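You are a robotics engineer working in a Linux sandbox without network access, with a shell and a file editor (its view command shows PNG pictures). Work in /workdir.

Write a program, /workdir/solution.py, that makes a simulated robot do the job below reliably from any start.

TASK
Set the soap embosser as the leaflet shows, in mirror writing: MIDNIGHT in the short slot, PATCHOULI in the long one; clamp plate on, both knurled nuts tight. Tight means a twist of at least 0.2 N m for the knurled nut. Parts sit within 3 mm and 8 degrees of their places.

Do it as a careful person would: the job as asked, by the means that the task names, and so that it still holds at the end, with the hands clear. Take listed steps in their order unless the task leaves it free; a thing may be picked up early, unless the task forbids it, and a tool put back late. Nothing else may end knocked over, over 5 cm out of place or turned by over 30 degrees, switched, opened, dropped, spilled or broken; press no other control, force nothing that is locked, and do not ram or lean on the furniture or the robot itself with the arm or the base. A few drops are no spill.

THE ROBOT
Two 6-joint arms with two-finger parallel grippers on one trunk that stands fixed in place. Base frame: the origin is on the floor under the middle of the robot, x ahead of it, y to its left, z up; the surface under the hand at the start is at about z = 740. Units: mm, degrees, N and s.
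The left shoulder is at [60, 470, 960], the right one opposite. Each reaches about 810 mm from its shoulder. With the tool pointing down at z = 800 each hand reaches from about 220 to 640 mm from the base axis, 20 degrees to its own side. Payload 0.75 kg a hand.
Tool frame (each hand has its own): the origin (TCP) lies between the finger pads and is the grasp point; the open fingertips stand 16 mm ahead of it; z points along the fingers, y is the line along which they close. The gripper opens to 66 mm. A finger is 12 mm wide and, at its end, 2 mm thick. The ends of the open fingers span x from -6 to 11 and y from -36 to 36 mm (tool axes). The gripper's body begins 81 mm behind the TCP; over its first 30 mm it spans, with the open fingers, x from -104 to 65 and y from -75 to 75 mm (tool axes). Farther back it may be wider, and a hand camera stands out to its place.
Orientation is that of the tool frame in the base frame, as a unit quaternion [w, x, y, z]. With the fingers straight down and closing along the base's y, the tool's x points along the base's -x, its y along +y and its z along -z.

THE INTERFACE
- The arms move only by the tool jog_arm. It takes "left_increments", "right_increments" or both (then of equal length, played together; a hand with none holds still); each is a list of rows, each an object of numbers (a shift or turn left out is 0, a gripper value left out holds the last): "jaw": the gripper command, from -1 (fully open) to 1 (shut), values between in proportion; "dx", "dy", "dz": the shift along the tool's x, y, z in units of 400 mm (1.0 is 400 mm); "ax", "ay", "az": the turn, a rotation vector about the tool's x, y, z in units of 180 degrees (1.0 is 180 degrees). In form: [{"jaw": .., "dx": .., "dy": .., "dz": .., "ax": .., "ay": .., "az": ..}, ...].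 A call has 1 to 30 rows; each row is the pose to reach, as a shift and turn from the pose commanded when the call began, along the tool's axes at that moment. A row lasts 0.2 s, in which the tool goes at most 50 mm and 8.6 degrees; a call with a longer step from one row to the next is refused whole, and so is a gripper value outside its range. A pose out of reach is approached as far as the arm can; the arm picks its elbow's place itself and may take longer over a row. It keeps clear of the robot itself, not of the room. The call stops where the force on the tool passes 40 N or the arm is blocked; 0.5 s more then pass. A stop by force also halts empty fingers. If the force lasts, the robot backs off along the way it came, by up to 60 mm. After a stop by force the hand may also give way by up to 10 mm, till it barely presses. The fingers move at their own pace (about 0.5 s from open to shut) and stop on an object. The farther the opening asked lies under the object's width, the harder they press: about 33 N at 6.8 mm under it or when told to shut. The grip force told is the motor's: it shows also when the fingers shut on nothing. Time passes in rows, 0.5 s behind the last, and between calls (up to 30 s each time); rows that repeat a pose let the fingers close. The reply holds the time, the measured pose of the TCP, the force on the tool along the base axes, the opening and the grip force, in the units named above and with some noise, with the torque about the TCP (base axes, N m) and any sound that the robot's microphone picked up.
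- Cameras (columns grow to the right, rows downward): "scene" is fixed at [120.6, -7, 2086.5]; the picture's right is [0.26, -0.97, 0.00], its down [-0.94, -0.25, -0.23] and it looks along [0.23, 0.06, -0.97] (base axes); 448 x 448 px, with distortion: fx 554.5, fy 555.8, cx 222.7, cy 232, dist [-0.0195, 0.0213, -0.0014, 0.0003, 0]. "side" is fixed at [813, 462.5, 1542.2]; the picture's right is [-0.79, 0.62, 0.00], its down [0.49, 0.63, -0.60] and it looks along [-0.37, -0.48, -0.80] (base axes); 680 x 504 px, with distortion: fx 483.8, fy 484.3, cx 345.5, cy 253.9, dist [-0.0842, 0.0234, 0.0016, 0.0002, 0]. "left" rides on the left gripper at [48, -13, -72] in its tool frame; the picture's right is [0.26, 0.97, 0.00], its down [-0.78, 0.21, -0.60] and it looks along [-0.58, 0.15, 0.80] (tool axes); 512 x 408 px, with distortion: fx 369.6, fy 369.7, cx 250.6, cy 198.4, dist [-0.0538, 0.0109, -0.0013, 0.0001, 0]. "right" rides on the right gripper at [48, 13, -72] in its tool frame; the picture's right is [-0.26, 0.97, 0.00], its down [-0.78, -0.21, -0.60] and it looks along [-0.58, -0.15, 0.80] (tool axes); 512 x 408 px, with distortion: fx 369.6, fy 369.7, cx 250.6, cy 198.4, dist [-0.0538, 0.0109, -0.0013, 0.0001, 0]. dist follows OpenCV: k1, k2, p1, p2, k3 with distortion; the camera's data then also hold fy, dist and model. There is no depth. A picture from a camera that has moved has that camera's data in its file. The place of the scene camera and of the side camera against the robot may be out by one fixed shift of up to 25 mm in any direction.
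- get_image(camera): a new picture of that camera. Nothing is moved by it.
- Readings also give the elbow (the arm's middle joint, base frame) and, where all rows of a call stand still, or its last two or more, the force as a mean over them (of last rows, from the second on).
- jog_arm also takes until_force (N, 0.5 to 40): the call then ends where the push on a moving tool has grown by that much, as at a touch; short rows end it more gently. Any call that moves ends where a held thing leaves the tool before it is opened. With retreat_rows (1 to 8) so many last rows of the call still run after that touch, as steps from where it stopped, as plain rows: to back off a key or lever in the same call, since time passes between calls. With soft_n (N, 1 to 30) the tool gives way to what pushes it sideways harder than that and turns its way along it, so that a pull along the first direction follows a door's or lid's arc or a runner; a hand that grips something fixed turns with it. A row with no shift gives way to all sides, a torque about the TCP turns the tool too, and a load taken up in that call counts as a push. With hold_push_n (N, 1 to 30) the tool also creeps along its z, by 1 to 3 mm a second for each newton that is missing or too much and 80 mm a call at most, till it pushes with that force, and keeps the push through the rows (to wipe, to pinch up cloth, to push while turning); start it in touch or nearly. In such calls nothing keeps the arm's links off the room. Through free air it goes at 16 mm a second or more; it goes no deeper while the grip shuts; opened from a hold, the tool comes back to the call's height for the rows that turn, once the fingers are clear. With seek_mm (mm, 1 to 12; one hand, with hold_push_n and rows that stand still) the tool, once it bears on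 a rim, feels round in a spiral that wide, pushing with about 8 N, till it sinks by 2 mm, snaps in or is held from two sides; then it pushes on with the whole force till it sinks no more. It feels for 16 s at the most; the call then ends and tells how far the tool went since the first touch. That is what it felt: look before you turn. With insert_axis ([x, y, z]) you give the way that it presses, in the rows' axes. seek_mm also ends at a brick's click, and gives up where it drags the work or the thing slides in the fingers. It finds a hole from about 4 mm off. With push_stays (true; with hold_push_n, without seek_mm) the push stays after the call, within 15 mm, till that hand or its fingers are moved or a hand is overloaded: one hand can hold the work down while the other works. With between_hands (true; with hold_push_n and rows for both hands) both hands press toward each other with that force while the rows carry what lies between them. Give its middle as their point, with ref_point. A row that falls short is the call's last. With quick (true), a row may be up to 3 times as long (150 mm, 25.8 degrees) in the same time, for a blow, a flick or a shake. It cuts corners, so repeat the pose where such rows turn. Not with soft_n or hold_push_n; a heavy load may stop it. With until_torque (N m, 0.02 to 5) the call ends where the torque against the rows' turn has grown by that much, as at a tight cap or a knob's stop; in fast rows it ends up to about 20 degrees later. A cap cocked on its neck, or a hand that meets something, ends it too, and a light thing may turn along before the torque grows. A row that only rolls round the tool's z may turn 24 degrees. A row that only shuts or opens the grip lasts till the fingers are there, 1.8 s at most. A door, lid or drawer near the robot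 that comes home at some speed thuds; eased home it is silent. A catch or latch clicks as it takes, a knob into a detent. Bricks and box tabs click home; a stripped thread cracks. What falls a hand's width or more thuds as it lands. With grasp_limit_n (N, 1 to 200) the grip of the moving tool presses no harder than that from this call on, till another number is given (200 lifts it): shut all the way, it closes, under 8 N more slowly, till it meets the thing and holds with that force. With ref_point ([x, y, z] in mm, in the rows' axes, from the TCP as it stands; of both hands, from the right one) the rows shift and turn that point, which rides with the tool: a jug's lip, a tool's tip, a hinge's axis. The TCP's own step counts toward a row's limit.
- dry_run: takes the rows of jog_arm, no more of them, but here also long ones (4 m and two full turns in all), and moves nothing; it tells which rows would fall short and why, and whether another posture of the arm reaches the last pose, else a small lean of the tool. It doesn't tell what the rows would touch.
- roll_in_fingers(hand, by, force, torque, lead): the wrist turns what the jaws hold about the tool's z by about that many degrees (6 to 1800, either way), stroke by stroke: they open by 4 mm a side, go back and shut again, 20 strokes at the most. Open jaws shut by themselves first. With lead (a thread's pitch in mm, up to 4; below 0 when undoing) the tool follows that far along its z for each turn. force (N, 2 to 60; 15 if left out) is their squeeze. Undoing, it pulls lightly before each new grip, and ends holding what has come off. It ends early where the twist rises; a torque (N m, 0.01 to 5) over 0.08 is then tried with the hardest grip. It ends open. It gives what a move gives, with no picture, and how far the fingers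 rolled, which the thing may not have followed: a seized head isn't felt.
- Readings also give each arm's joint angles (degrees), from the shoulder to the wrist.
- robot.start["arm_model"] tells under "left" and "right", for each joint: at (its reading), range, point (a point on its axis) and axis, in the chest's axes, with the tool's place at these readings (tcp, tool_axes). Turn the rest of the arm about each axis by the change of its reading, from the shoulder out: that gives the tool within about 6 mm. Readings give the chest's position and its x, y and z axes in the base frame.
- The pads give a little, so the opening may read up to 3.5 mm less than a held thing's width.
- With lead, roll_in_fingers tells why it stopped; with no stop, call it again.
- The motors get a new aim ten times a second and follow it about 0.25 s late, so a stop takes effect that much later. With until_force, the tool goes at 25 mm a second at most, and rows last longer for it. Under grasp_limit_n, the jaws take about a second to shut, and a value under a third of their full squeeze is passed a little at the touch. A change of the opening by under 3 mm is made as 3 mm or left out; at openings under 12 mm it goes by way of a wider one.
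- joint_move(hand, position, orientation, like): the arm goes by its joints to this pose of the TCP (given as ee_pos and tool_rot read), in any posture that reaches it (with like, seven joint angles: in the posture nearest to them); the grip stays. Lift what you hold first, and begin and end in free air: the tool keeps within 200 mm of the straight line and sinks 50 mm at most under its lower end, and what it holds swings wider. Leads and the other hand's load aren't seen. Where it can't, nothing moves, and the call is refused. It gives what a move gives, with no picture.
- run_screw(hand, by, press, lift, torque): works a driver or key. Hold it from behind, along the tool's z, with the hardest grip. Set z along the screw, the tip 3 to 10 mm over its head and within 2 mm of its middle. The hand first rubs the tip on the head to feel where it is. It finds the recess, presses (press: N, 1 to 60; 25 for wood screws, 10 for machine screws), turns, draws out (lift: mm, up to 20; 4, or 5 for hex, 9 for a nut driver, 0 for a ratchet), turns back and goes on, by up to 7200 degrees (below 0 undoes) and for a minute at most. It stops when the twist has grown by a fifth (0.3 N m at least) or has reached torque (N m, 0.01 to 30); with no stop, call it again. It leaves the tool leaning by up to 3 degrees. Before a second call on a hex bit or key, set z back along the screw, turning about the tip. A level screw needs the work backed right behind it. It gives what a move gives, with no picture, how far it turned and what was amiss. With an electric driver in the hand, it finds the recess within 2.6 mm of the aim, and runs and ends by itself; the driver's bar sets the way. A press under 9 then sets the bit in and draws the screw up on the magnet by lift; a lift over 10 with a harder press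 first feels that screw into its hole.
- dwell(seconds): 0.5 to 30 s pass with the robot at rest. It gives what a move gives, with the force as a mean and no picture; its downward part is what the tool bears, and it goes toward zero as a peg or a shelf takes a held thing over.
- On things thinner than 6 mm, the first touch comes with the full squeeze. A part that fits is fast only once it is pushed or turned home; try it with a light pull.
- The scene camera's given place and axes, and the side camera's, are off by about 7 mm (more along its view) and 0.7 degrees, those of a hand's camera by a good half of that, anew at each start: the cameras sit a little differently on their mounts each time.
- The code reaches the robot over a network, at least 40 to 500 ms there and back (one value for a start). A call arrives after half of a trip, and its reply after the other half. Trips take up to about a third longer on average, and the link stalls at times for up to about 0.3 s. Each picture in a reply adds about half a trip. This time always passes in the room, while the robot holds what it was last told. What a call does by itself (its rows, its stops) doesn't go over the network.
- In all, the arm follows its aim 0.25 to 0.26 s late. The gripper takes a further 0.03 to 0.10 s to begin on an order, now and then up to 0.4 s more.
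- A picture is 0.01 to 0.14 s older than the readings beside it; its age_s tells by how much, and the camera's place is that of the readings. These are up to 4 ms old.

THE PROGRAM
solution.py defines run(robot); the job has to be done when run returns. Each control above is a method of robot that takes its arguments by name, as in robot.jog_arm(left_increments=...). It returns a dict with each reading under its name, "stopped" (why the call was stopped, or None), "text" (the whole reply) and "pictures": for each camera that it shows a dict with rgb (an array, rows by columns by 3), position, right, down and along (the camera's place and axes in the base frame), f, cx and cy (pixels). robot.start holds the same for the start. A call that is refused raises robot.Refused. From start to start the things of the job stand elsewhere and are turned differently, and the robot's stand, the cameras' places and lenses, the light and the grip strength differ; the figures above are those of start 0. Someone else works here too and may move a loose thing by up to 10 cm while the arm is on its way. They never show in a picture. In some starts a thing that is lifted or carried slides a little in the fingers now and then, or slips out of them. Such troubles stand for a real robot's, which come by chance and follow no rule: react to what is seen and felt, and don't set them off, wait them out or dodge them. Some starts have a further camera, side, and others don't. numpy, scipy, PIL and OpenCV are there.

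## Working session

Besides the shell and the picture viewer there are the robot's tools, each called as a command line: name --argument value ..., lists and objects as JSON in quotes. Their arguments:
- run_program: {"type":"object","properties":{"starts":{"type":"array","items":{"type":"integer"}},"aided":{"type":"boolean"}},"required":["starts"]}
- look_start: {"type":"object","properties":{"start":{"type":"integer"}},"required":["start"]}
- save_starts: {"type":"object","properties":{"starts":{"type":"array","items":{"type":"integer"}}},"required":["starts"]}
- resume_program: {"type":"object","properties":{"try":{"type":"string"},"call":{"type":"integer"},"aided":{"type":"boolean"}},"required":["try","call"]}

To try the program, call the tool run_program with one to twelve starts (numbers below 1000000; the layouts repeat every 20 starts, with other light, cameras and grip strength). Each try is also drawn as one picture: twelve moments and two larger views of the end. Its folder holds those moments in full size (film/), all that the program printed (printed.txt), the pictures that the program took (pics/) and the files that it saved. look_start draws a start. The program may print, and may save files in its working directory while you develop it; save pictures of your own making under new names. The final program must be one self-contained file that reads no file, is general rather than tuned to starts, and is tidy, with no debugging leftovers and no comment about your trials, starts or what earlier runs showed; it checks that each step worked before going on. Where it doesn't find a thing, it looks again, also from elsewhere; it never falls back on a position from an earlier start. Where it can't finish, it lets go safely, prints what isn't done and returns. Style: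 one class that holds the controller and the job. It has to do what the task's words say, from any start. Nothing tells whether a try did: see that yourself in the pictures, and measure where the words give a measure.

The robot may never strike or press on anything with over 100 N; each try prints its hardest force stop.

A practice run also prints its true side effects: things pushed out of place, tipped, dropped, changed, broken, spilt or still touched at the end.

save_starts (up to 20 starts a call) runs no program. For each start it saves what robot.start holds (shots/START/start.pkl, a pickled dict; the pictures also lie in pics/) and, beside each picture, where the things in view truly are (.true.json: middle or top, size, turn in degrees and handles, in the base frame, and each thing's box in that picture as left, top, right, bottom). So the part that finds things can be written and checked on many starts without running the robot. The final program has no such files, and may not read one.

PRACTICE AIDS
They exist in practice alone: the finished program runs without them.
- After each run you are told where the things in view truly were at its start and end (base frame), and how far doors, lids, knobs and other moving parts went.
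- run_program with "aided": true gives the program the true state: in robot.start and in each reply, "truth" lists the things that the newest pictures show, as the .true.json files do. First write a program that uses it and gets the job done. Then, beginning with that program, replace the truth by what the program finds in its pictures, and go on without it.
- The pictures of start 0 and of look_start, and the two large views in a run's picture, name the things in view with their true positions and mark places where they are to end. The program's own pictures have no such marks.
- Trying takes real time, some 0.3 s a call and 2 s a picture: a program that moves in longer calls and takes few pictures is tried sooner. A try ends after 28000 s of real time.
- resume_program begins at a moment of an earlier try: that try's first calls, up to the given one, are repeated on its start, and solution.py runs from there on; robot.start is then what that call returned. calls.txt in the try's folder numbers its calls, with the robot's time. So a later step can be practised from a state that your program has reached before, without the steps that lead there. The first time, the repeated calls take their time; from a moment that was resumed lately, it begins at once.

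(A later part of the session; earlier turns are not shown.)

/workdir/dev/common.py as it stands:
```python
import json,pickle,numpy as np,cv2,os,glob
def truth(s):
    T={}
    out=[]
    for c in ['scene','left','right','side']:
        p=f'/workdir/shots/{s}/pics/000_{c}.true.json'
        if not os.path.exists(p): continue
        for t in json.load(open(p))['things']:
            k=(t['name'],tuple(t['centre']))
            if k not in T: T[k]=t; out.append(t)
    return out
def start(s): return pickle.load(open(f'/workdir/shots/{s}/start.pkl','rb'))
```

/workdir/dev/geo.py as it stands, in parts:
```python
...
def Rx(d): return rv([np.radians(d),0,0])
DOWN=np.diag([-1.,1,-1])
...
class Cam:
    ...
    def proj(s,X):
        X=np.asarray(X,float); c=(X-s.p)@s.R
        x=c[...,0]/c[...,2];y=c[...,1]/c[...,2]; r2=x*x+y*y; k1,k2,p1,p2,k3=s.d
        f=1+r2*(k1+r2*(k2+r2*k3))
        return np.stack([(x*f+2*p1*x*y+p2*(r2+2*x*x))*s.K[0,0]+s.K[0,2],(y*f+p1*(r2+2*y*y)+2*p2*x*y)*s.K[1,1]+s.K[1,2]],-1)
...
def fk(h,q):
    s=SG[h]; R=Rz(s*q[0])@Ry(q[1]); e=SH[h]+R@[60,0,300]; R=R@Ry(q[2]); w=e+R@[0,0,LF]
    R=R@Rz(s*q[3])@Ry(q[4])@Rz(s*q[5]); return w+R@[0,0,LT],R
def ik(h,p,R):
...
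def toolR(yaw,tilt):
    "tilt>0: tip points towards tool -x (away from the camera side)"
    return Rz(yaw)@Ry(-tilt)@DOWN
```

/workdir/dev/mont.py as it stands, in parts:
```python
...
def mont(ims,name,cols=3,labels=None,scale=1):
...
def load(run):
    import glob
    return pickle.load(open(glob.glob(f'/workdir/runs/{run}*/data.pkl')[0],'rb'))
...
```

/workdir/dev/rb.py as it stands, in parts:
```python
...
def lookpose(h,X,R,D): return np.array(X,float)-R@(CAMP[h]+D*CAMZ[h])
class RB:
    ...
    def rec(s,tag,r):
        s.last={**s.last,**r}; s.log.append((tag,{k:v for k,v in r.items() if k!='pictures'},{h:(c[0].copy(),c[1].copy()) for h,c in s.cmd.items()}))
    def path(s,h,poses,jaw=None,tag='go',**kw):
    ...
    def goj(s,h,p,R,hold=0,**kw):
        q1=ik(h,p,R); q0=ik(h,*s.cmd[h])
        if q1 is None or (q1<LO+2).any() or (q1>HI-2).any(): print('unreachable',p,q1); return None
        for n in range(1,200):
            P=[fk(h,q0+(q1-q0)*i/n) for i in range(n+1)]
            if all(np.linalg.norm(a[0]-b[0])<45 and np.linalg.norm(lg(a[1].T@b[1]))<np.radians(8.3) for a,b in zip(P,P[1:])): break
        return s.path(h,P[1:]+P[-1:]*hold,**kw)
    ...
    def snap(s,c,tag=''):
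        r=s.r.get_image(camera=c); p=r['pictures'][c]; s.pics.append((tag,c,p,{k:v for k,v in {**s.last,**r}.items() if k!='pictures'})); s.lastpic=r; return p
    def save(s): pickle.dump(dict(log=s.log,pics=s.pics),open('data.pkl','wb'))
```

View /workdir/v/a.png

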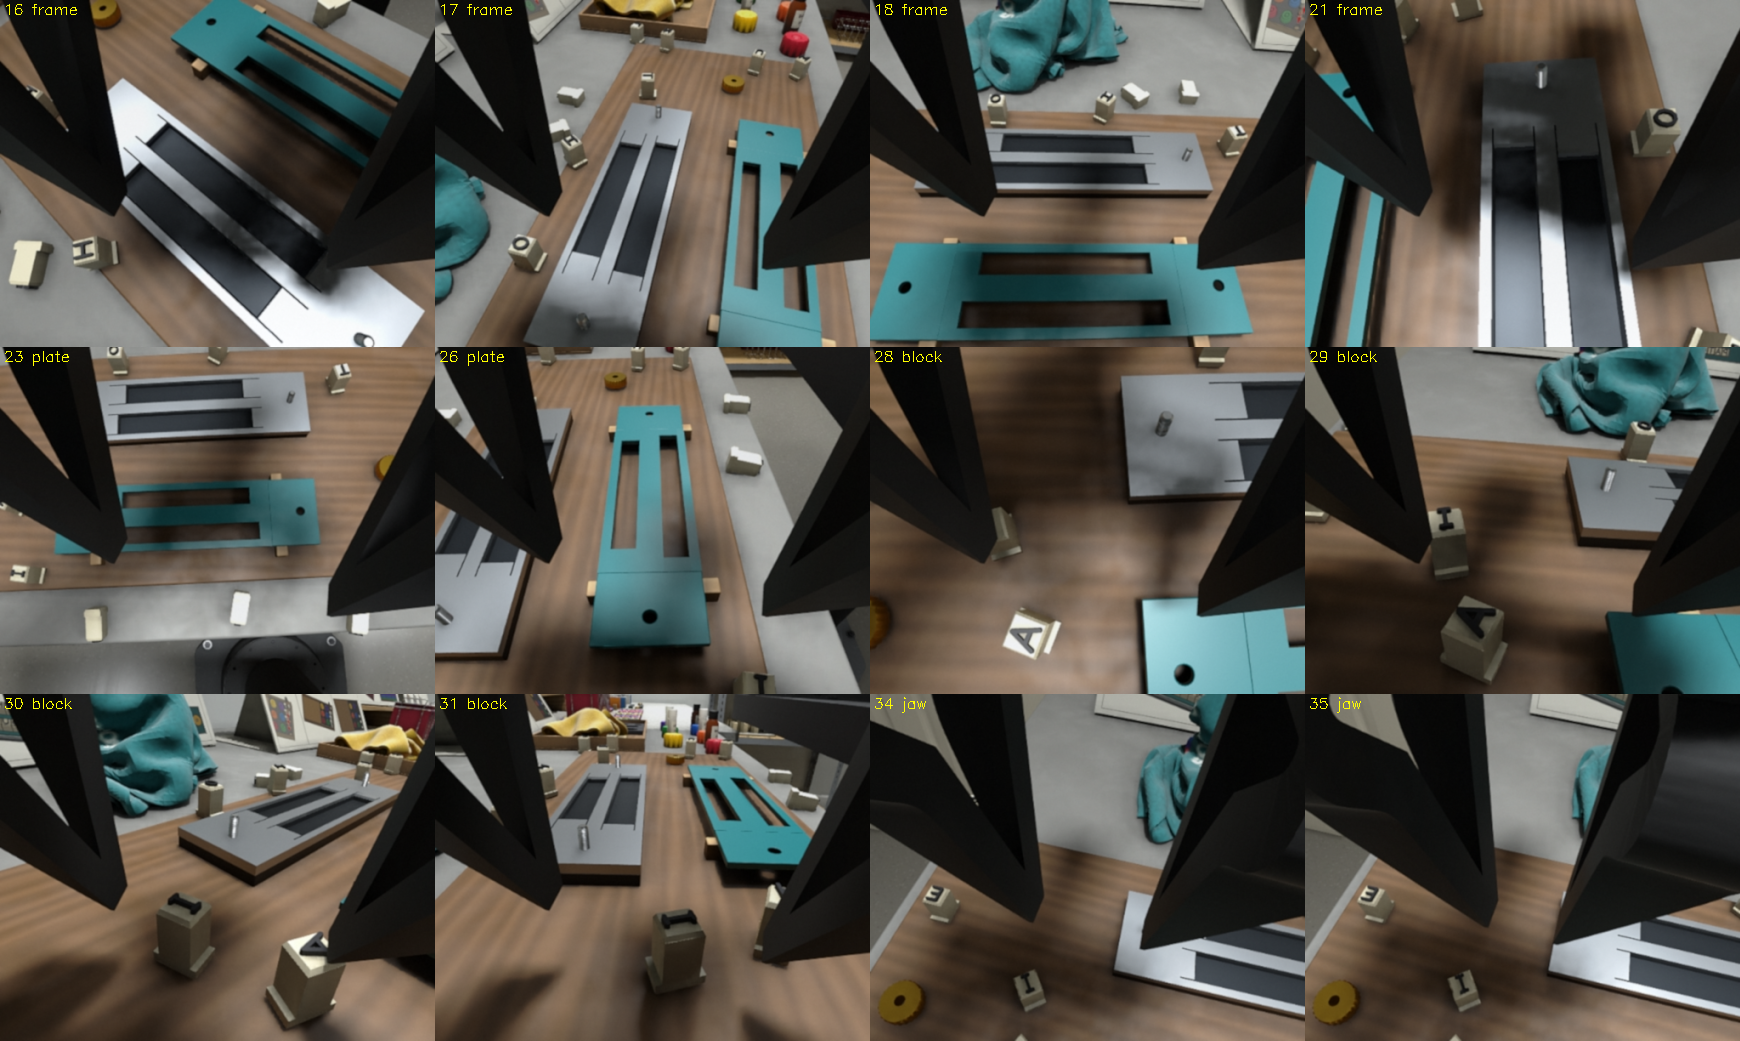

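View /workdir/v/b.png

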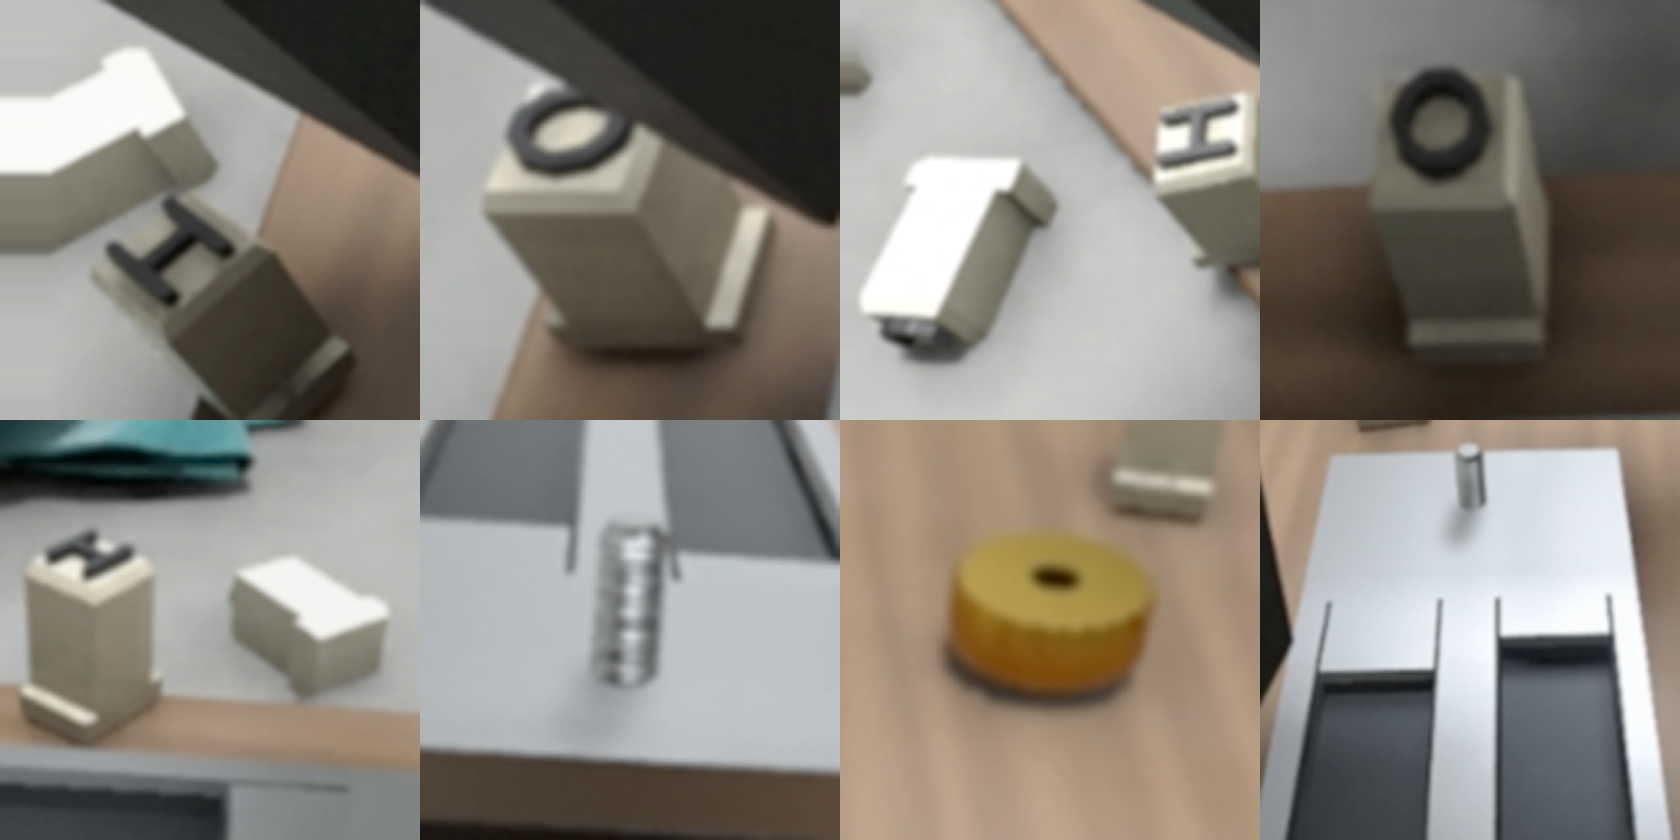

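```bash
cd /workdir/dev; cat > t1.py <<'E'
from common import *; from mont import *
d=load('003')
ims=[d['pics'][i][2]['rgb'] for i in (4,23,29)]+[start(s)['pictures'][c]['rgb'] for s,c in ((0,'left'),(6,'right'),(9,'right'),(16,'left'),(18,'left'))]
out=[]
for im in ims:
    im=np.ascontiguousarray(im[::-1,::-1]); f=cv2.GaussianBlur(im.astype(np.float32),(0,0),1.0); L=np.log(f+8)
    a=L[...,0]-L[...,1]; b=L[...,1]-L[...,2]
    c=np.stack([128+0*a,128+(b-0.05)*600,128+a*400],-1).clip(0,255).astype(np.uint8)
    out+=[im[...,::-1],c]
mont(out,'../v/a.png',4,scale=0.85)
E
python3 t1.py
```

```text
(no output)
```

View /workdir/v/a.png

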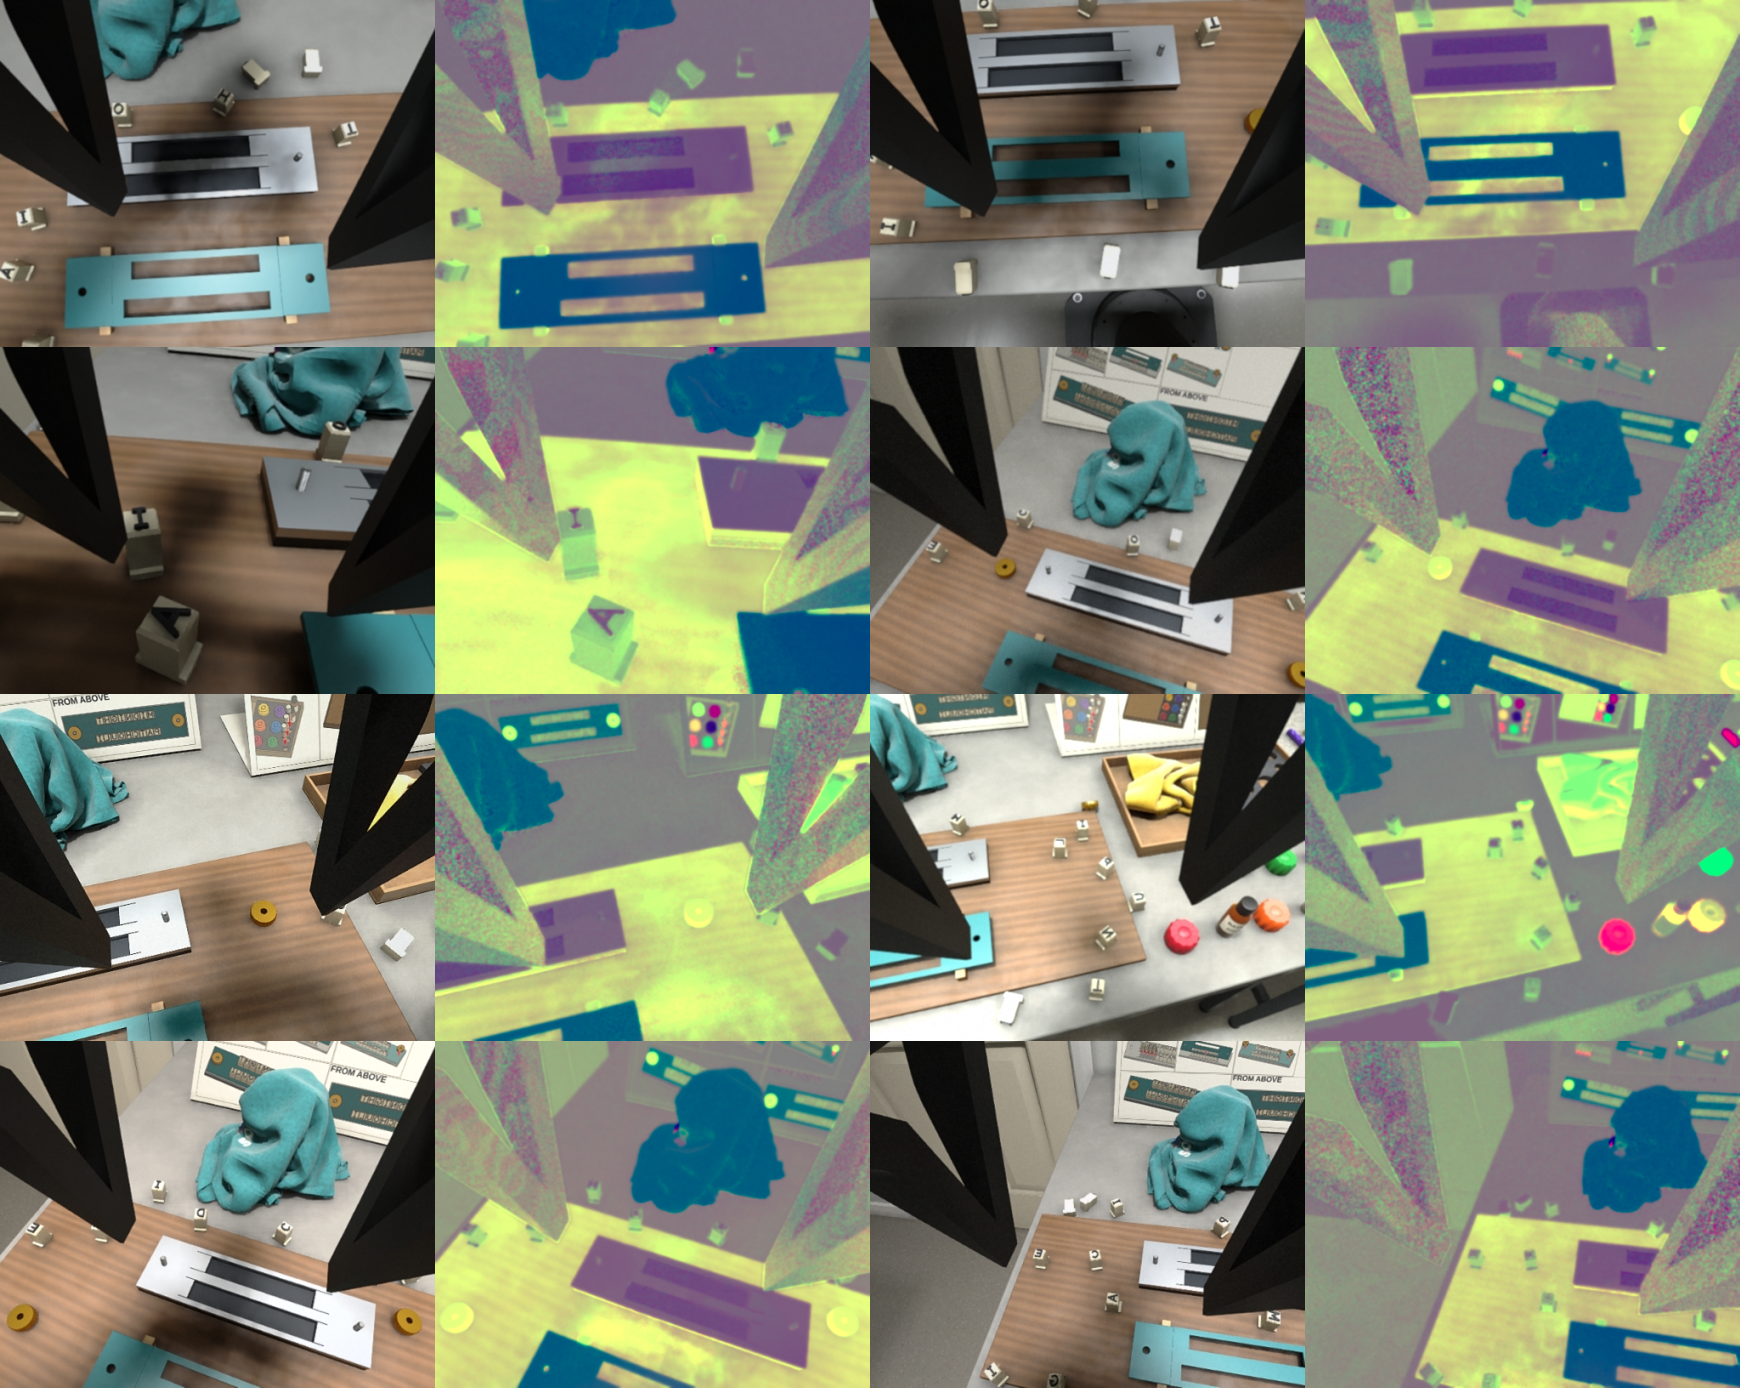

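```bash
cd /workdir/dev; cat > vis.py <<'E'
from geo import *
def samp(F,pts):
    sh=pts.shape[:-1]; m=pts.reshape(sh[0],-1,2).astype(np.float32)
    return cv2.remap(F,m,None,cv2.INTER_LINEAR,borderMode=cv2.BORDER_REPLICATE).reshape(sh+F.shape[2:])
def chroma(rgb,s=1.0):
    L=np.log(cv2.GaussianBlur(rgb.astype(np.float32),(0,0),s)+8); return L[...,0]-L[...,1],L[...,1]-L[...,2]
def edges(F,uv,n,r,sig=None,thr=0.04):
    t=np.arange(-r-1.5,r+1.51,0.5); tan=n[:,::-1]*[1,-1]
    pts=uv[:,None,None]+t[None,:,None,None]*n[:,None,None]+np.array([-1.5,0,1.5])[None,None,:,None]*tan[:,None,None]
    P=samp(F,pts).mean(2); D=P[:,4:]-P[:,:-4]; g=np.linalg.norm(D,axis=-1); t=t[2:-2]
    c=g/(np.linalg.norm(P[:,4:]+P[:,:-4],axis=-1)/2+25)
    pk=(g[:,1:-1]>=g[:,:-2])&(g[:,1:-1]>g[:,2:])
    sc=pk*np.minimum(c[:,1:-1],0.4)*np.exp(-0.5*(t[1:-1]/(sig or r*0.7))**2)
    k=sc.argmax(1)+1; i=np.arange(len(k)); a,b,e=g[i,k-1],g[i,k],g[i,k+1]
    off=t[k]+0.25*(a-e)/np.minimum(a-2*b+e,-1e-6)
    return off,(sc.max(1)>0)&(c[i,k]>thr)
def rect(x0,x1,y0,y1,z): 
    P=np.array([[x0,y0,z],[x1,y0,z],[x1,y1,z],[x0,y1,z]],float); return [(P[i],P[(i+1)%4]) for i in range(4)]
def fingermask(rgb): 
    return cv2.GaussianBlur(rgb.max(2),(0,0),2)
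E
cat > t2.py <<'E'
from common import *; from mont import *; from vis import *
d=load('003'); P=d['pics']
m=np.median([p[2]['rgb'].max(2) for p in P[:33]],0); mx=np.percentile([p[2]['rgb'].max(2) for p in P[:33]],90,axis=0)
fm=cv2.dilate((mx<50).astype(np.uint8),np.ones((7,7))); np.save('fm15.npy',fm)
out=[]
for i in (4,5,6,8,12,13,16,18,23):
    cam=Cam(P[i][2]); im=P[i][2]['rgb'][...,::-1].copy(); im[fm>0]//=2
    for a,b in rect(412,472,40,272,760)+rect(312,372,40,272,764):
        uv=cam.proj(np.linspace(a,b,30)); cv2.polylines(im,[uv.astype(np.int32)],False,(0,255,255))
    out.append(im[::-1,::-1])
mont(out,'../v/a.png',3,scale=0.8)
E
python3 t2.py
```

```text
(no output)
```

View /workdir/v/a.png

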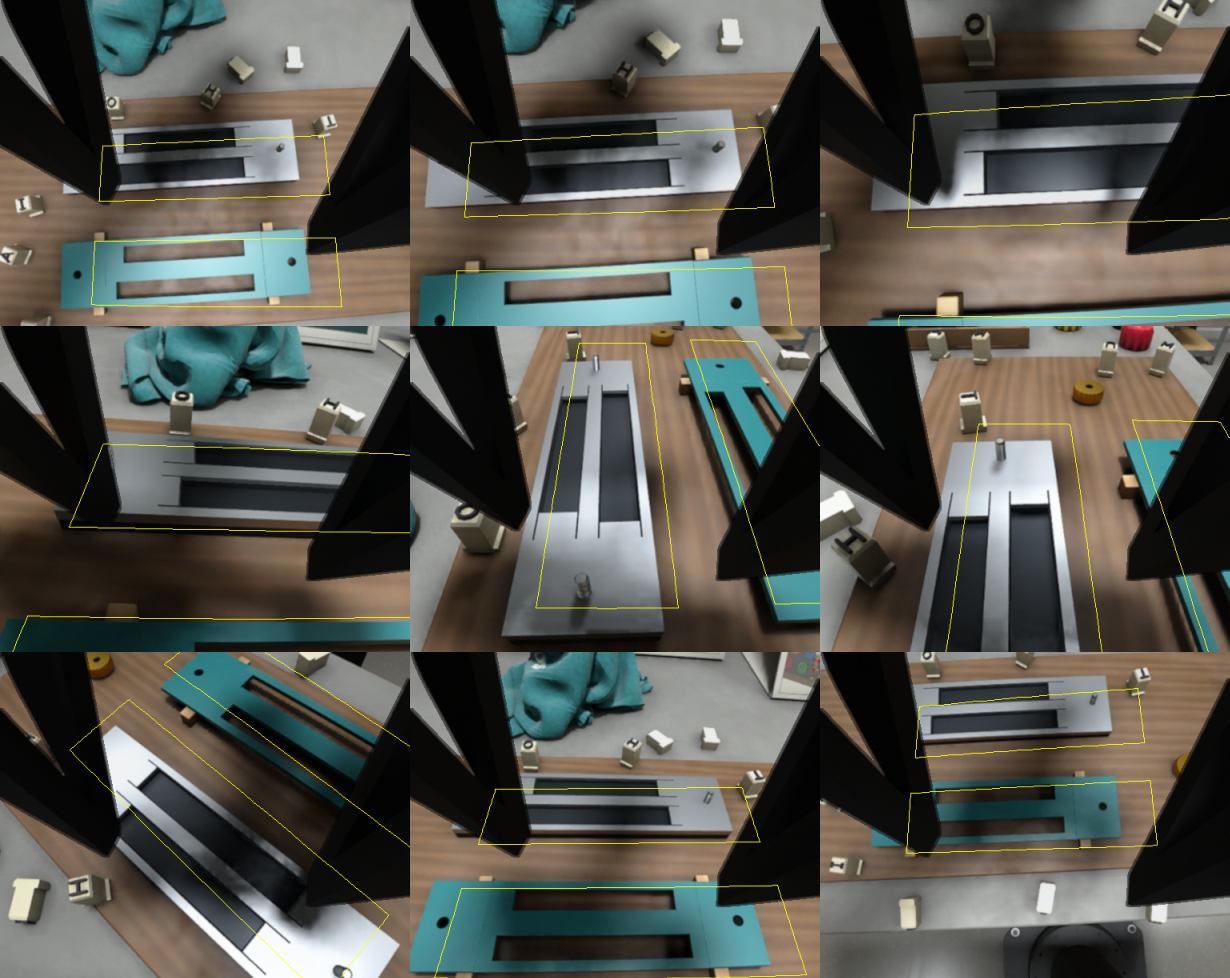

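```bash
cd /workdir/dev; cat > t3.py <<'E'
from common import *; from mont import *; from vis import *
from scipy.optimize import least_squares
import copy
np.set_printoptions(precision=2,suppress=True,linewidth=200)
d=load('003'); P=d['pics']; fm=np.load('fm15.npy')
h='left'
def qof(i): 
    r=P[i][3]; return ik(h,np.array(r['left_ee_pos']),q2R(r['left_tool_rot']))
Q={i:qof(i) for i in range(len(P)-1)}
c0=Cam(P[4][2]); p,R=fk(h,Q[4]); MP=R.T@(c0.p-p); MR=R.T@c0.R
def camk(i,k):
    c=Cam(P[i][2]); p,R=fk(h,Q[i]+k[:6]); c.p=p+R@(MP+k[6:9]); c.R=R@rv(np.radians(k[9:12]))@MR; return c
cl=[(4,365,149,472,40,760),(4,374,224,412,40,760),(4,79,242,412,272,760),(4,77,304,372,272,764),(4,380,286,372,40,764),(4,389,367,312,40,764),(4,77,386,312,272,764),
(12,189,44,472,40,760),(12,277,44,412,40,760),(12,316,383,412,272,760),(12,115,386,472,272,760),(13,167,146,472,40,760),(13,289,143,412,40,760),(13,380,143,372,40,764),(8,68,232,412,272,760),(9,353,152,472,40,760),(9,389,247,412,40,760)]
def f(k): return np.concatenate([np.concatenate([camk(i,k).proj(X)-[511-u,407-v] for i,u,v,*X in cl]),k/np.array([2]*6+[4]*3+[.4]*3)])
s=least_squares(f,np.zeros(12)); k=s.x; print(k,np.abs(s.fun).max())
names=['fw','fl','fz','fx','fy','sx','sw','l1','l2','wx','ww','wl1','wl2']
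D=np.array([30,116,760,442,156,14,10.5,57,64,14,8,57,64.])
def model(D):
    fw,fl,fz,fx,fy,sx,sw,l1,l2,wx,ww,wl1,wl2=D
    return rect(fx-fw,fx+fw,fy-fl,fy+fl,fz)+rect(fx+sx-sw,fx+sx+sw,fy-l1,fy+l1,fz)+rect(fx-sx-sw,fx-sx+sw,fy-l2,fy+l2,fz)+rect(312,372,40,272,764)+rect(342+wx-ww,342+wx+ww,156-wl1,156+wl1,764)+rect(342-wx-ww,342-wx+ww,156-wl2,156+wl2,764)
def pts(D):
    E=model(D); X=[];T=[]
    for j,(a,b) in enumerate(E):
        n=24 if j%2 else 6; X.append(a+(b-a)*((np.arange(n)+1)/(n+1))[:,None]); T.append(np.tile((b-a)/np.linalg.norm(b-a),(n,1)))
    return np.vstack(X),np.vstack(T)
ids=list(range(4,14))+list(range(15,27)); F={i:P[i][2]['rgb'].astype(np.float32) for i in ids}
dx=np.zeros((len(ids),6))
def cam(j,k,dx):
    c=camk(ids[j],k); c.p=c.p+dx[:3]; c.R=rv(np.radians(dx[3:]))@c.R; return c
for r in (12,8,5,4,3,3,2):
    X,T=pts(D); obs=[]
    for j,i in enumerate(ids):
        c=cam(j,k,dx[j]); uv=c.proj(X); t=c.proj(X+T)-uv; n=t[:,::-1]*[1,-1]/np.linalg.norm(t,axis=1)[:,None]
        ok=(uv>4).all(1)&(uv<[507,403]).all(1)&((X-c.p)@c.R[:,2]>30)&(np.abs(((X-c.p)@c.R)[:,:2]).max(1)<(X-c.p)@c.R[:,2]); ok[ok]&=fm[uv[ok,1].astype(int),uv[ok,0].astype(int)]==0
        off,g=edges(F[i],uv[ok],n[ok],r); idx=np.where(ok)[0][g]; obs.append((idx,uv[idx]+n[idx]*off[g,None],n[idx]))
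    def f(x):
        k=x[:12]; D=x[12:25]; dx=x[25:].reshape(-1,6); X,_=pts(D)
        e=np.concatenate([((cam(j,k,dx[j]).proj(X[o[0]])-o[1])*o[2]).sum(1) for j,o in enumerate(obs)]); s=r/4
        return np.concatenate([np.sign(e)*np.sqrt(np.log1p((e/s)**2))*s*1.5,k/np.array([2]*6+[4]*3+[.4]*3),(dx/([2]*3+[.7]*3)).ravel(),(D-D0)*(10 if r>8 else .3)])
    D0=D.copy()
    x=least_squares(f,np.concatenate([k,D,dx.ravel()]),max_nfev=6).x; k=x[:12]; D=x[12:25]; dx=x[25:].reshape(-1,6)
    print(r,k,dict(zip(names,D.round(2).tolist())))
for j,i in enumerate(ids): print(i,Q[i],dx[j])
pickle.dump({i:(cam(j,k,dx[j]).p,cam(j,k,dx[j]).R) for j,i in enumerate(ids)}|{'k':k,'all':{i:(camk(i,k).p,camk(i,k).R) for i in Q}},open('cams15.pkl','wb'))
out=[]
for i in (4,6,8,12,13,16,18,21,26):
    j=ids.index(i); c=cam(j,k,dx[j]); im=P[i][2]['rgb'][...,::-1].copy()
    X,_=pts(D); ok=(np.abs(((X-c.p)@c.R)[:,:2]).max(1)<(X-c.p)@c.R[:,2])
    for u,v in c.proj(X[ok]): cv2.circle(im,(int(u*16),int(v*16)),16,(0,255,255),-1,cv2.LINE_AA,4)
    out.append(im[::-1,::-1])
mont(out,'../v/a.png',3)
E
time python3 t3.py
```

```text
[ 0.05 -1.91  3.08  3.39 -3.24 -2.96 -2.24 -2.7   7.65 -1.1  -0.56  0.15] 11.372184143636531
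12 [-0.13 -0.92  2.66  3.65 -3.65 -3.11 -1.61 -1.5  -1.45 -0.49 -0.33  0.14] {'fw': 30.57, 'fl': 116.33, 'fz': 760.3, 'fx': 445.71, 'fy': 155.7, 'sx': 15.37, 'sw': 10.61, 'l1': 56.42, 'l2': 63.36, 'wx': 15.07, 'ww': 7.25, 'wl1': 56.5, 'wl2': 63.61}
8 [-0.02 -1.47  2.36  2.83 -3.2  -2.66  0.72 -1.99  0.34 -0.37 -0.4   0.12] {'fw': 32.44, 'fl': 118.84, 'fz': 760.32, 'fx': 450.02, 'fy': 155.78, 'sx': 16.21, 'sw': 10.85, 'l1': 57.23, 'l2': 64.27, 'wx': 15.88, 'ww': 7.53, 'wl1': 56.82, 'wl2': 63.74}
5 [-0.1  -1.53  2.3   2.8  -3.11 -2.67  1.   -2.41 -0.64 -0.47 -0.2   0.12] {'fw': 32.82, 'fl': 119.51, 'fz': 760.72, 'fx': 451.37, 'fy': 156.07, 'sx': 16.32, 'sw': 10.95, 'l1': 57.51, 'l2': 64.55, 'wx': 15.99, 'ww': 7.62, 'wl1': 56.9, 'wl2': 63.82}
4 [-0.1  -1.52  2.17  2.77 -2.92 -2.67  1.27 -2.6  -0.8  -0.5  -0.2   0.13] {'fw': 32.84, 'fl': 119.68, 'fz': 761.14, 'fx': 451.8, 'fy': 156.13, 'sx': 16.36, 'sw': 11.01, 'l1': 57.57, 'l2': 64.72, 'wx': 16.01, 'ww': 7.63, 'wl1': 57.02, 'wl2': 63.9}
3 [-0.11 -1.57  2.42  2.88 -3.28 -2.89  1.35 -1.95 -1.99 -0.36 -0.11  0.13] {'fw': 32.79, 'fl': 119.57, 'fz': 761.51, 'fx': 451.88, 'fy': 156.1, 'sx': 16.34, 'sw': 11.01, 'l1': 57.53, 'l2': 64.72, 'wx': 16.01, 'ww': 7.62, 'wl1': 57.1, 'wl2': 63.98}
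3 [-0.17 -1.46  2.34  3.02 -3.26 -3.06  1.4  -1.71 -2.26 -0.32 -0.14  0.13] {'fw': 32.72, 'fl': 119.23, 'fz': 761.55, 'fx': 451.79, 'fy': 156.01, 'sx': 16.3, 'sw': 10.99, 'l1': 57.45, 'l2': 64.64, 'wx': 16.01, 'ww': 7.62, 'wl1': 57.09, 'wl2': 64.0}
2 [-0.2  -1.38  2.32  3.13 -3.28 -3.2   1.53 -1.42 -2.55 -0.27 -0.19  0.14] {'fw': 32.63, 'fl': 119.02, 'fz': 761.63, 'fx': 451.62, 'fy': 155.94, 'sx': 16.26, 'sw': 10.96, 'l1': 57.4, 'l2': 64.56, 'wx': 16.01, 'ww': 7.62, 'wl1': 57.03, 'wl2': 64.0}
4 [ 40.42  42.71  45.9   11.79 113.62  28.57] [-0.85  4.39 -4.54 -0.55 -0.01 -0.35]
5 [ 38.99  47.29  51.6   10.5  103.3   24.47] [-1.36  4.53 -4.52 -0.73 -0.32 -0.33]
6 [32.47 46.58 68.26  7.86 89.47 15.86] [-1.52  3.89 -4.72 -0.51 -0.73  0.11]
7 [ 40.62  62.03  36.75  11.02 103.7   25.8 ] [-1.03 -1.95 -0.01  1.33 -0.02 -1.89]
8 [ 38.98  24.68 110.83  -5.63  36.03  27.72] [-0.7   1.43  9.11 -0.51  1.89  0.01]
9 [50.19 35.57 89.18 -7.13 47.36 39.44] [-5.4  -2.45 -0.65  1.29 -1.66 -0.06]
10 [ 42.11  21.16 130.06 -82.33  12.66 105.77] [-1.69 -0.88 -3.02 -0.03 -1.7   0.61]
11 [ 32.58  24.97 104.6    0.89  50.4  -28.09] [ 3.63  0.08 -2.16 -0.23 -0.17  0.08]
12 [ 28.97  28.23  98.69   0.92  53.4  -76.69] [ 2.45  0.56 -1.75 -0.32 -0.16 -0.03]
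13 [ 40.39  39.52  77.97   0.85  62.8  -65.28] [ 2.22 -0.13 -2.18 -0.53  0.08 -0.04]
15 [  31.54   37.14   75.21    0.71   67.95 -118.82] [ 0.19  0.87 -0.26 -0.46 -0.39 -0.26]
16 [ 42.74  30.53  87.3  -21.74  58.59 -96.68] [ 0.47 -1.69 -0.39  0.24 -0.33  0.26]
17 [ 31.1   18.15  98.76   0.56  63.92 -59.63] [ 1.99 -2.75 10.96  1.3   0.53  0.53]
18 [48.42 18.03 98.53  0.42 63.88 32.83] [ 2.02 -1.69 -1.12 -0.58 -0.17  0.32]
19 [48.65 33.19 79.05  0.39 67.82 78.04] [ 0.04  1.59 -2.34 -0.35 -0.43  0.05]
20 [34.92 34.87 78.21 21.93 62.04 99.5 ] [ 5.12  2.36  0.07 -0.31  1.2  -0.25]
21 [ 33.38  34.45  87.99  12.18  55.84 101.08] [-0.06  4.45 -1.43 -0.44 -0.37 -0.16]
22 [ 39.28  43.59  70.23  21.44  60.05 104.13] [ 2.36  3.08 -0.97 -0.72  0.76 -0.23]
23 [48.05 27.25 76.92 13.78 97.37 32.73] [-1.37 -0.06 -2.25 -0.92 -0.19  0.14]
24 [40.8  26.65 99.82  9.64 71.4  21.35] [-8.37 -4.69  1.46  0.04 -0.79  1.17]
25 [50.84 40.16 75.15 11.8  81.19 32.15] [-6.26 -0.57  4.26 -0.88  0.13  0.13]
26 [ 33.61  10.6  119.89   0.75  49.96 -72.08] [-4.51 -2.44  8.44  0.91 -0.16  0.38]
real	0m26.654s
user	0m34.615s
sys	0m0.283s
```

View /workdir/v/a.png

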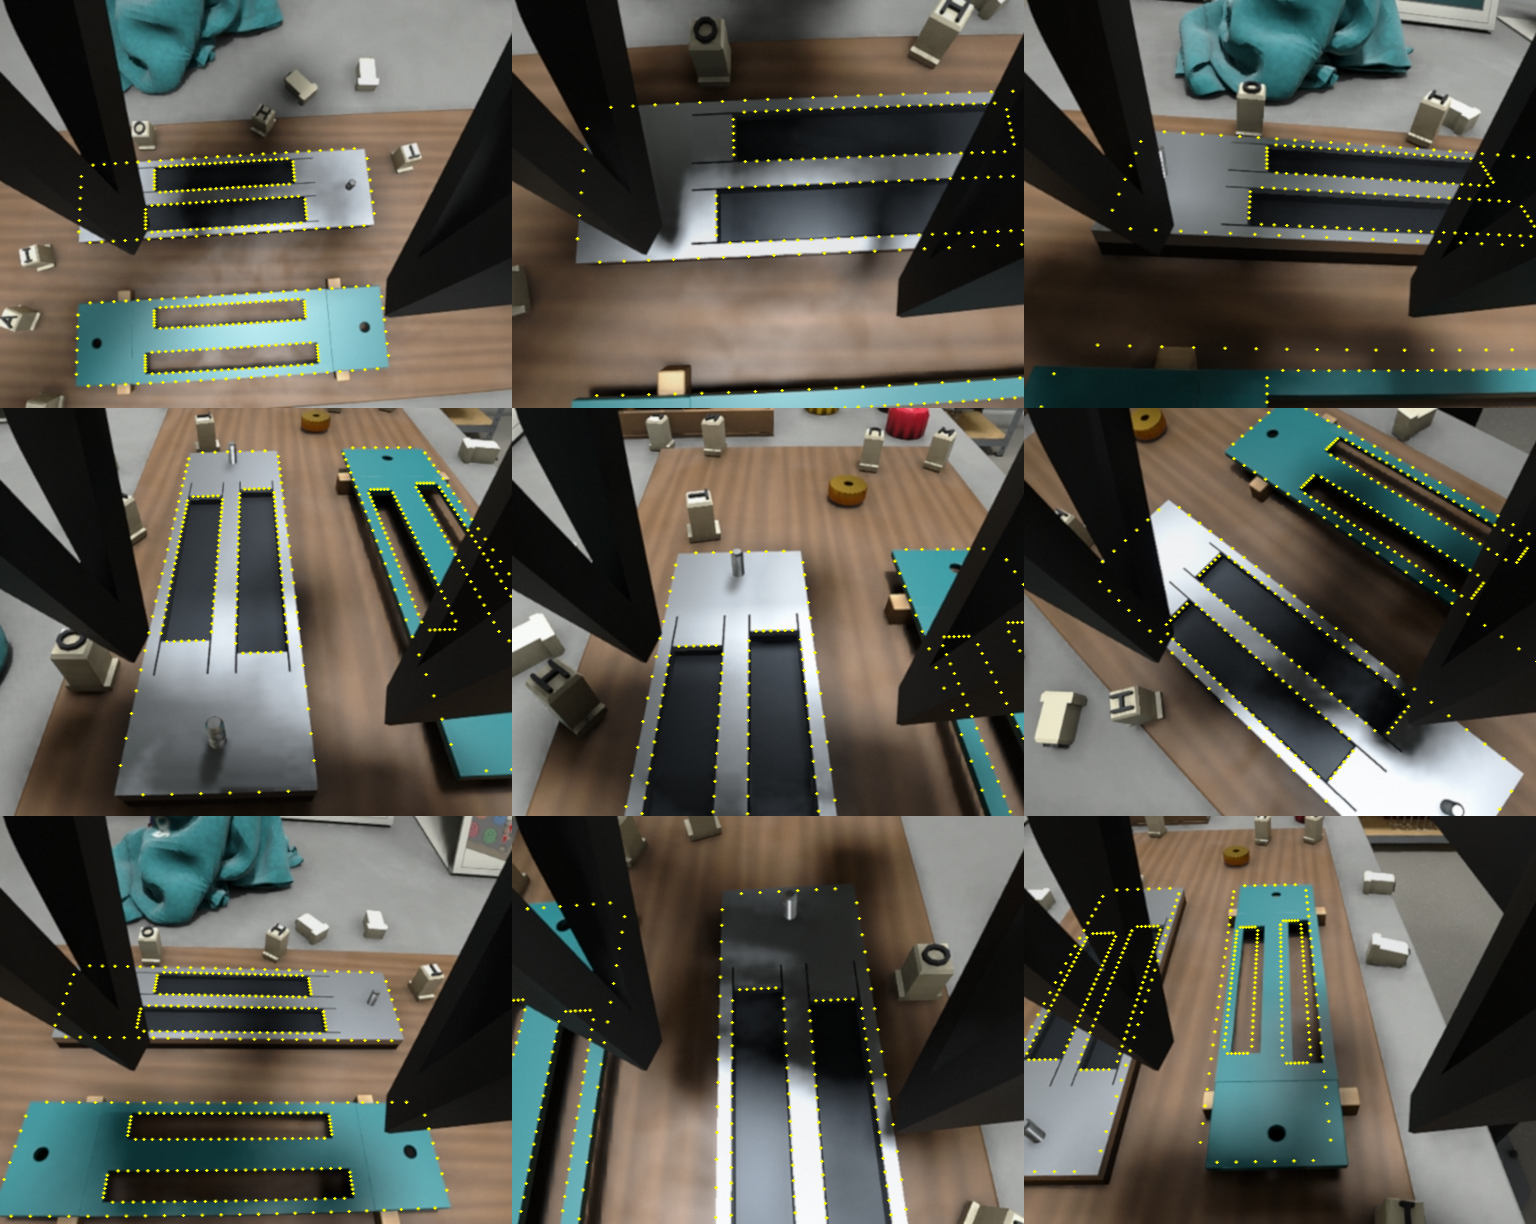

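```bash
cd /workdir/dev; sed -i 's/^D=np.array.*/D=np.array([32,118,762,451,156,16,10.8,57,64,16,7.6,57,64.]); k=np.array([-0.2,-1.38,2.32,3.13,-3.28,-3.2,1.53,-1.42,-2.55,-0.27,-0.19,0.14])/; s/for r in (12,8,5,4,3,3,2)/for r in (14,12,10,8,6,4,3,2,2)/; s/(10 if r>8 else .3)/(30 if r>5 else .3)/' t3.py; python3 t3.py | tail -24
```

```text
2 [-0.26 -1.21  2.26  3.34 -3.46 -3.5   1.28  0.25 -1.56 -0.09 -0.41  0.14] {'fw': 32.36, 'fl': 118.33, 'fz': 761.87, 'fx': 451.47, 'fy': 155.67, 'sx': 16.12, 'sw': 10.87, 'l1': 57.19, 'l2': 64.23, 'wx': 16.05, 'ww': 7.65, 'wl1': 56.87, 'wl2': 63.85}
2 [-0.26 -1.24  2.29  3.33 -3.49 -3.5   1.32  0.25 -1.32 -0.09 -0.43  0.13] {'fw': 32.37, 'fl': 118.31, 'fz': 761.9, 'fx': 451.47, 'fy': 155.67, 'sx': 16.12, 'sw': 10.87, 'l1': 57.2, 'l2': 64.24, 'wx': 16.05, 'ww': 7.65, 'wl1': 56.88, 'wl2': 63.86}
4 [ 40.42  42.71  45.9   11.79 113.62  28.57] [-0.38  3.93 -2.22 -0.18  0.35 -0.3 ]
5 [ 38.99  47.29  51.6   10.5  103.3   24.47] [-2.26  4.55 -2.39 -0.58 -0.23 -0.3 ]
6 [32.47 46.58 68.26  7.86 89.47 15.86] [-2.    3.73 -3.41 -0.63 -0.65 -0.18]
7 [ 40.62  62.03  36.75  11.02 103.7   25.8 ] [-4.69  3.4  -3.29 -0.03 -0.77 -0.04]
8 [ 38.98  24.68 110.83  -5.63  36.03  27.72] [-2.63  0.12  7.4  -0.31  1.1   0.01]
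9 [50.19 35.57 89.18 -7.13 47.36 39.44] [-6.64 -2.8   1.91  1.44 -1.45 -0.16]
10 [ 42.11  21.16 130.06 -82.33  12.66 105.77] [-2.72 -1.52 -1.23 -0.09 -1.66  0.38]
11 [ 32.58  24.97 104.6    0.89  50.4  -28.09] [ 2.33 -1.15  0.46  0.29  0.16  0.2 ]
12 [ 28.97  28.23  98.69   0.92  53.4  -76.69] [ 0.89  0.33 -0.23 -0.01 -0.09  0.08]
13 [ 40.39  39.52  77.97   0.85  62.8  -65.28] [ 0.52 -0.14 -0.3  -0.06  0.05  0.1 ]
15 [  31.54   37.14   75.21    0.71   67.95 -118.82] [-0.51  1.89 -1.06 -0.26 -0.03 -0.1 ]
16 [ 42.74  30.53  87.3  -21.74  58.59 -96.68] [ 0.63 -0.44  0.23  0.4  -0.13  0.36]
17 [ 31.1   18.15  98.76   0.56  63.92 -59.63] [ 0.54 -1.08  2.98  0.3  -0.21  0.19]
18 [48.42 18.03 98.53  0.42 63.88 32.83] [ 0.77 -2.87  0.82 -0.12 -0.07  0.42]
19 [48.65 33.19 79.05  0.39 67.82 78.04] [ 1.39 -0.42 -0.09  0.21  0.14  0.26]
20 [34.92 34.87 78.21 21.93 62.04 99.5 ] [-0.47  1.09  0.59  0.05 -0.3  -0.27]
21 [ 33.38  34.45  87.99  12.18  55.84 101.08] [ 1.73  4.12 -0.13 -0.45  0.26 -0.12]
22 [ 39.28  43.59  70.23  21.44  60.05 104.13] [-0.1   2.41 -0.26 -0.43 -0.16 -0.19]
23 [48.05 27.25 76.92 13.78 97.37 32.73] [-1.69 -0.91  0.01 -0.44 -0.02  0.09]
24 [40.8  26.65 99.82  9.64 71.4  21.35] [ 0.33 -3.05 -0.91 -0.17  0.17  0.37]
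25 [50.84 40.16 75.15 11.8  81.19 32.15] [ 1.26 -0.92  0.01 -0.51  0.52  0.08]
26 [ 33.61  10.6  119.89   0.75  49.96 -72.08] [-1.11 -3.13  1.04  0.   -0.39  0.41]
```

```bash
cd /workdir; cat > solution.py <<'E'
import sys,os,time
sys.path.insert(0,'/workdir/dev')
from rb import *
def run(robot):
    b=RB(robot); h='left'
    rng=np.random.default_rng(1)
    b.goj('right',[300,-380,1000],DOWN)
    C=np.array([385,135,765.]); n=0
    while n<70:
        R=toolR(rng.uniform(-170,120),rng.uniform(-40,20))@Rx(rng.uniform(-20,20)); p=lookpose(h,C+rng.uniform(-1,1,3)*[30,60,0],R,rng.uniform(190,300))
        q=ik(h,p,R)
        if q is None or p[2]<860 or p[0]<290 or q[2]<25 or q[4]<25 or abs(q[5])>160 or (q>HI-5).any(): continue
        b.goj(h,p,R,hold=1); b.snap(h,'cal'); n+=1
    R=toolR(-60,-20); p=lookpose(h,C,R,230); q0=ik(h,p,R); b.goj(h,p,R,hold=1)
    for j in range(6):
        for s in (1,-1):
            dq=np.zeros(6); dq[j]=4*s
            b.path(h,[fk(h,q0+dq*0.5),fk(h,q0+dq)]+[fk(h,q0+dq)]*2+[fk(h,q0+dq*0.5),fk(h,q0)],tag=f'back{j}{s}'); b.snap(h,f'back{j}{s}')
    for j in range(6):
        for a in (1,2,2.3,2.6,2.3,2,1.7,1.4,1.1,.8,.5,0,-.5,-1,0):
            dq=np.zeros(6); dq[j]=a
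            b.path(h,[fk(h,q0+dq)],tag=f'step{j}')
    b.path(h,[fk(h,q0+1),fk(h,q0+2)])
    for i in range(8): b.rec('dwell',robot.dwell(seconds=1))
    b.save()
E
```

```text
(no output)
```

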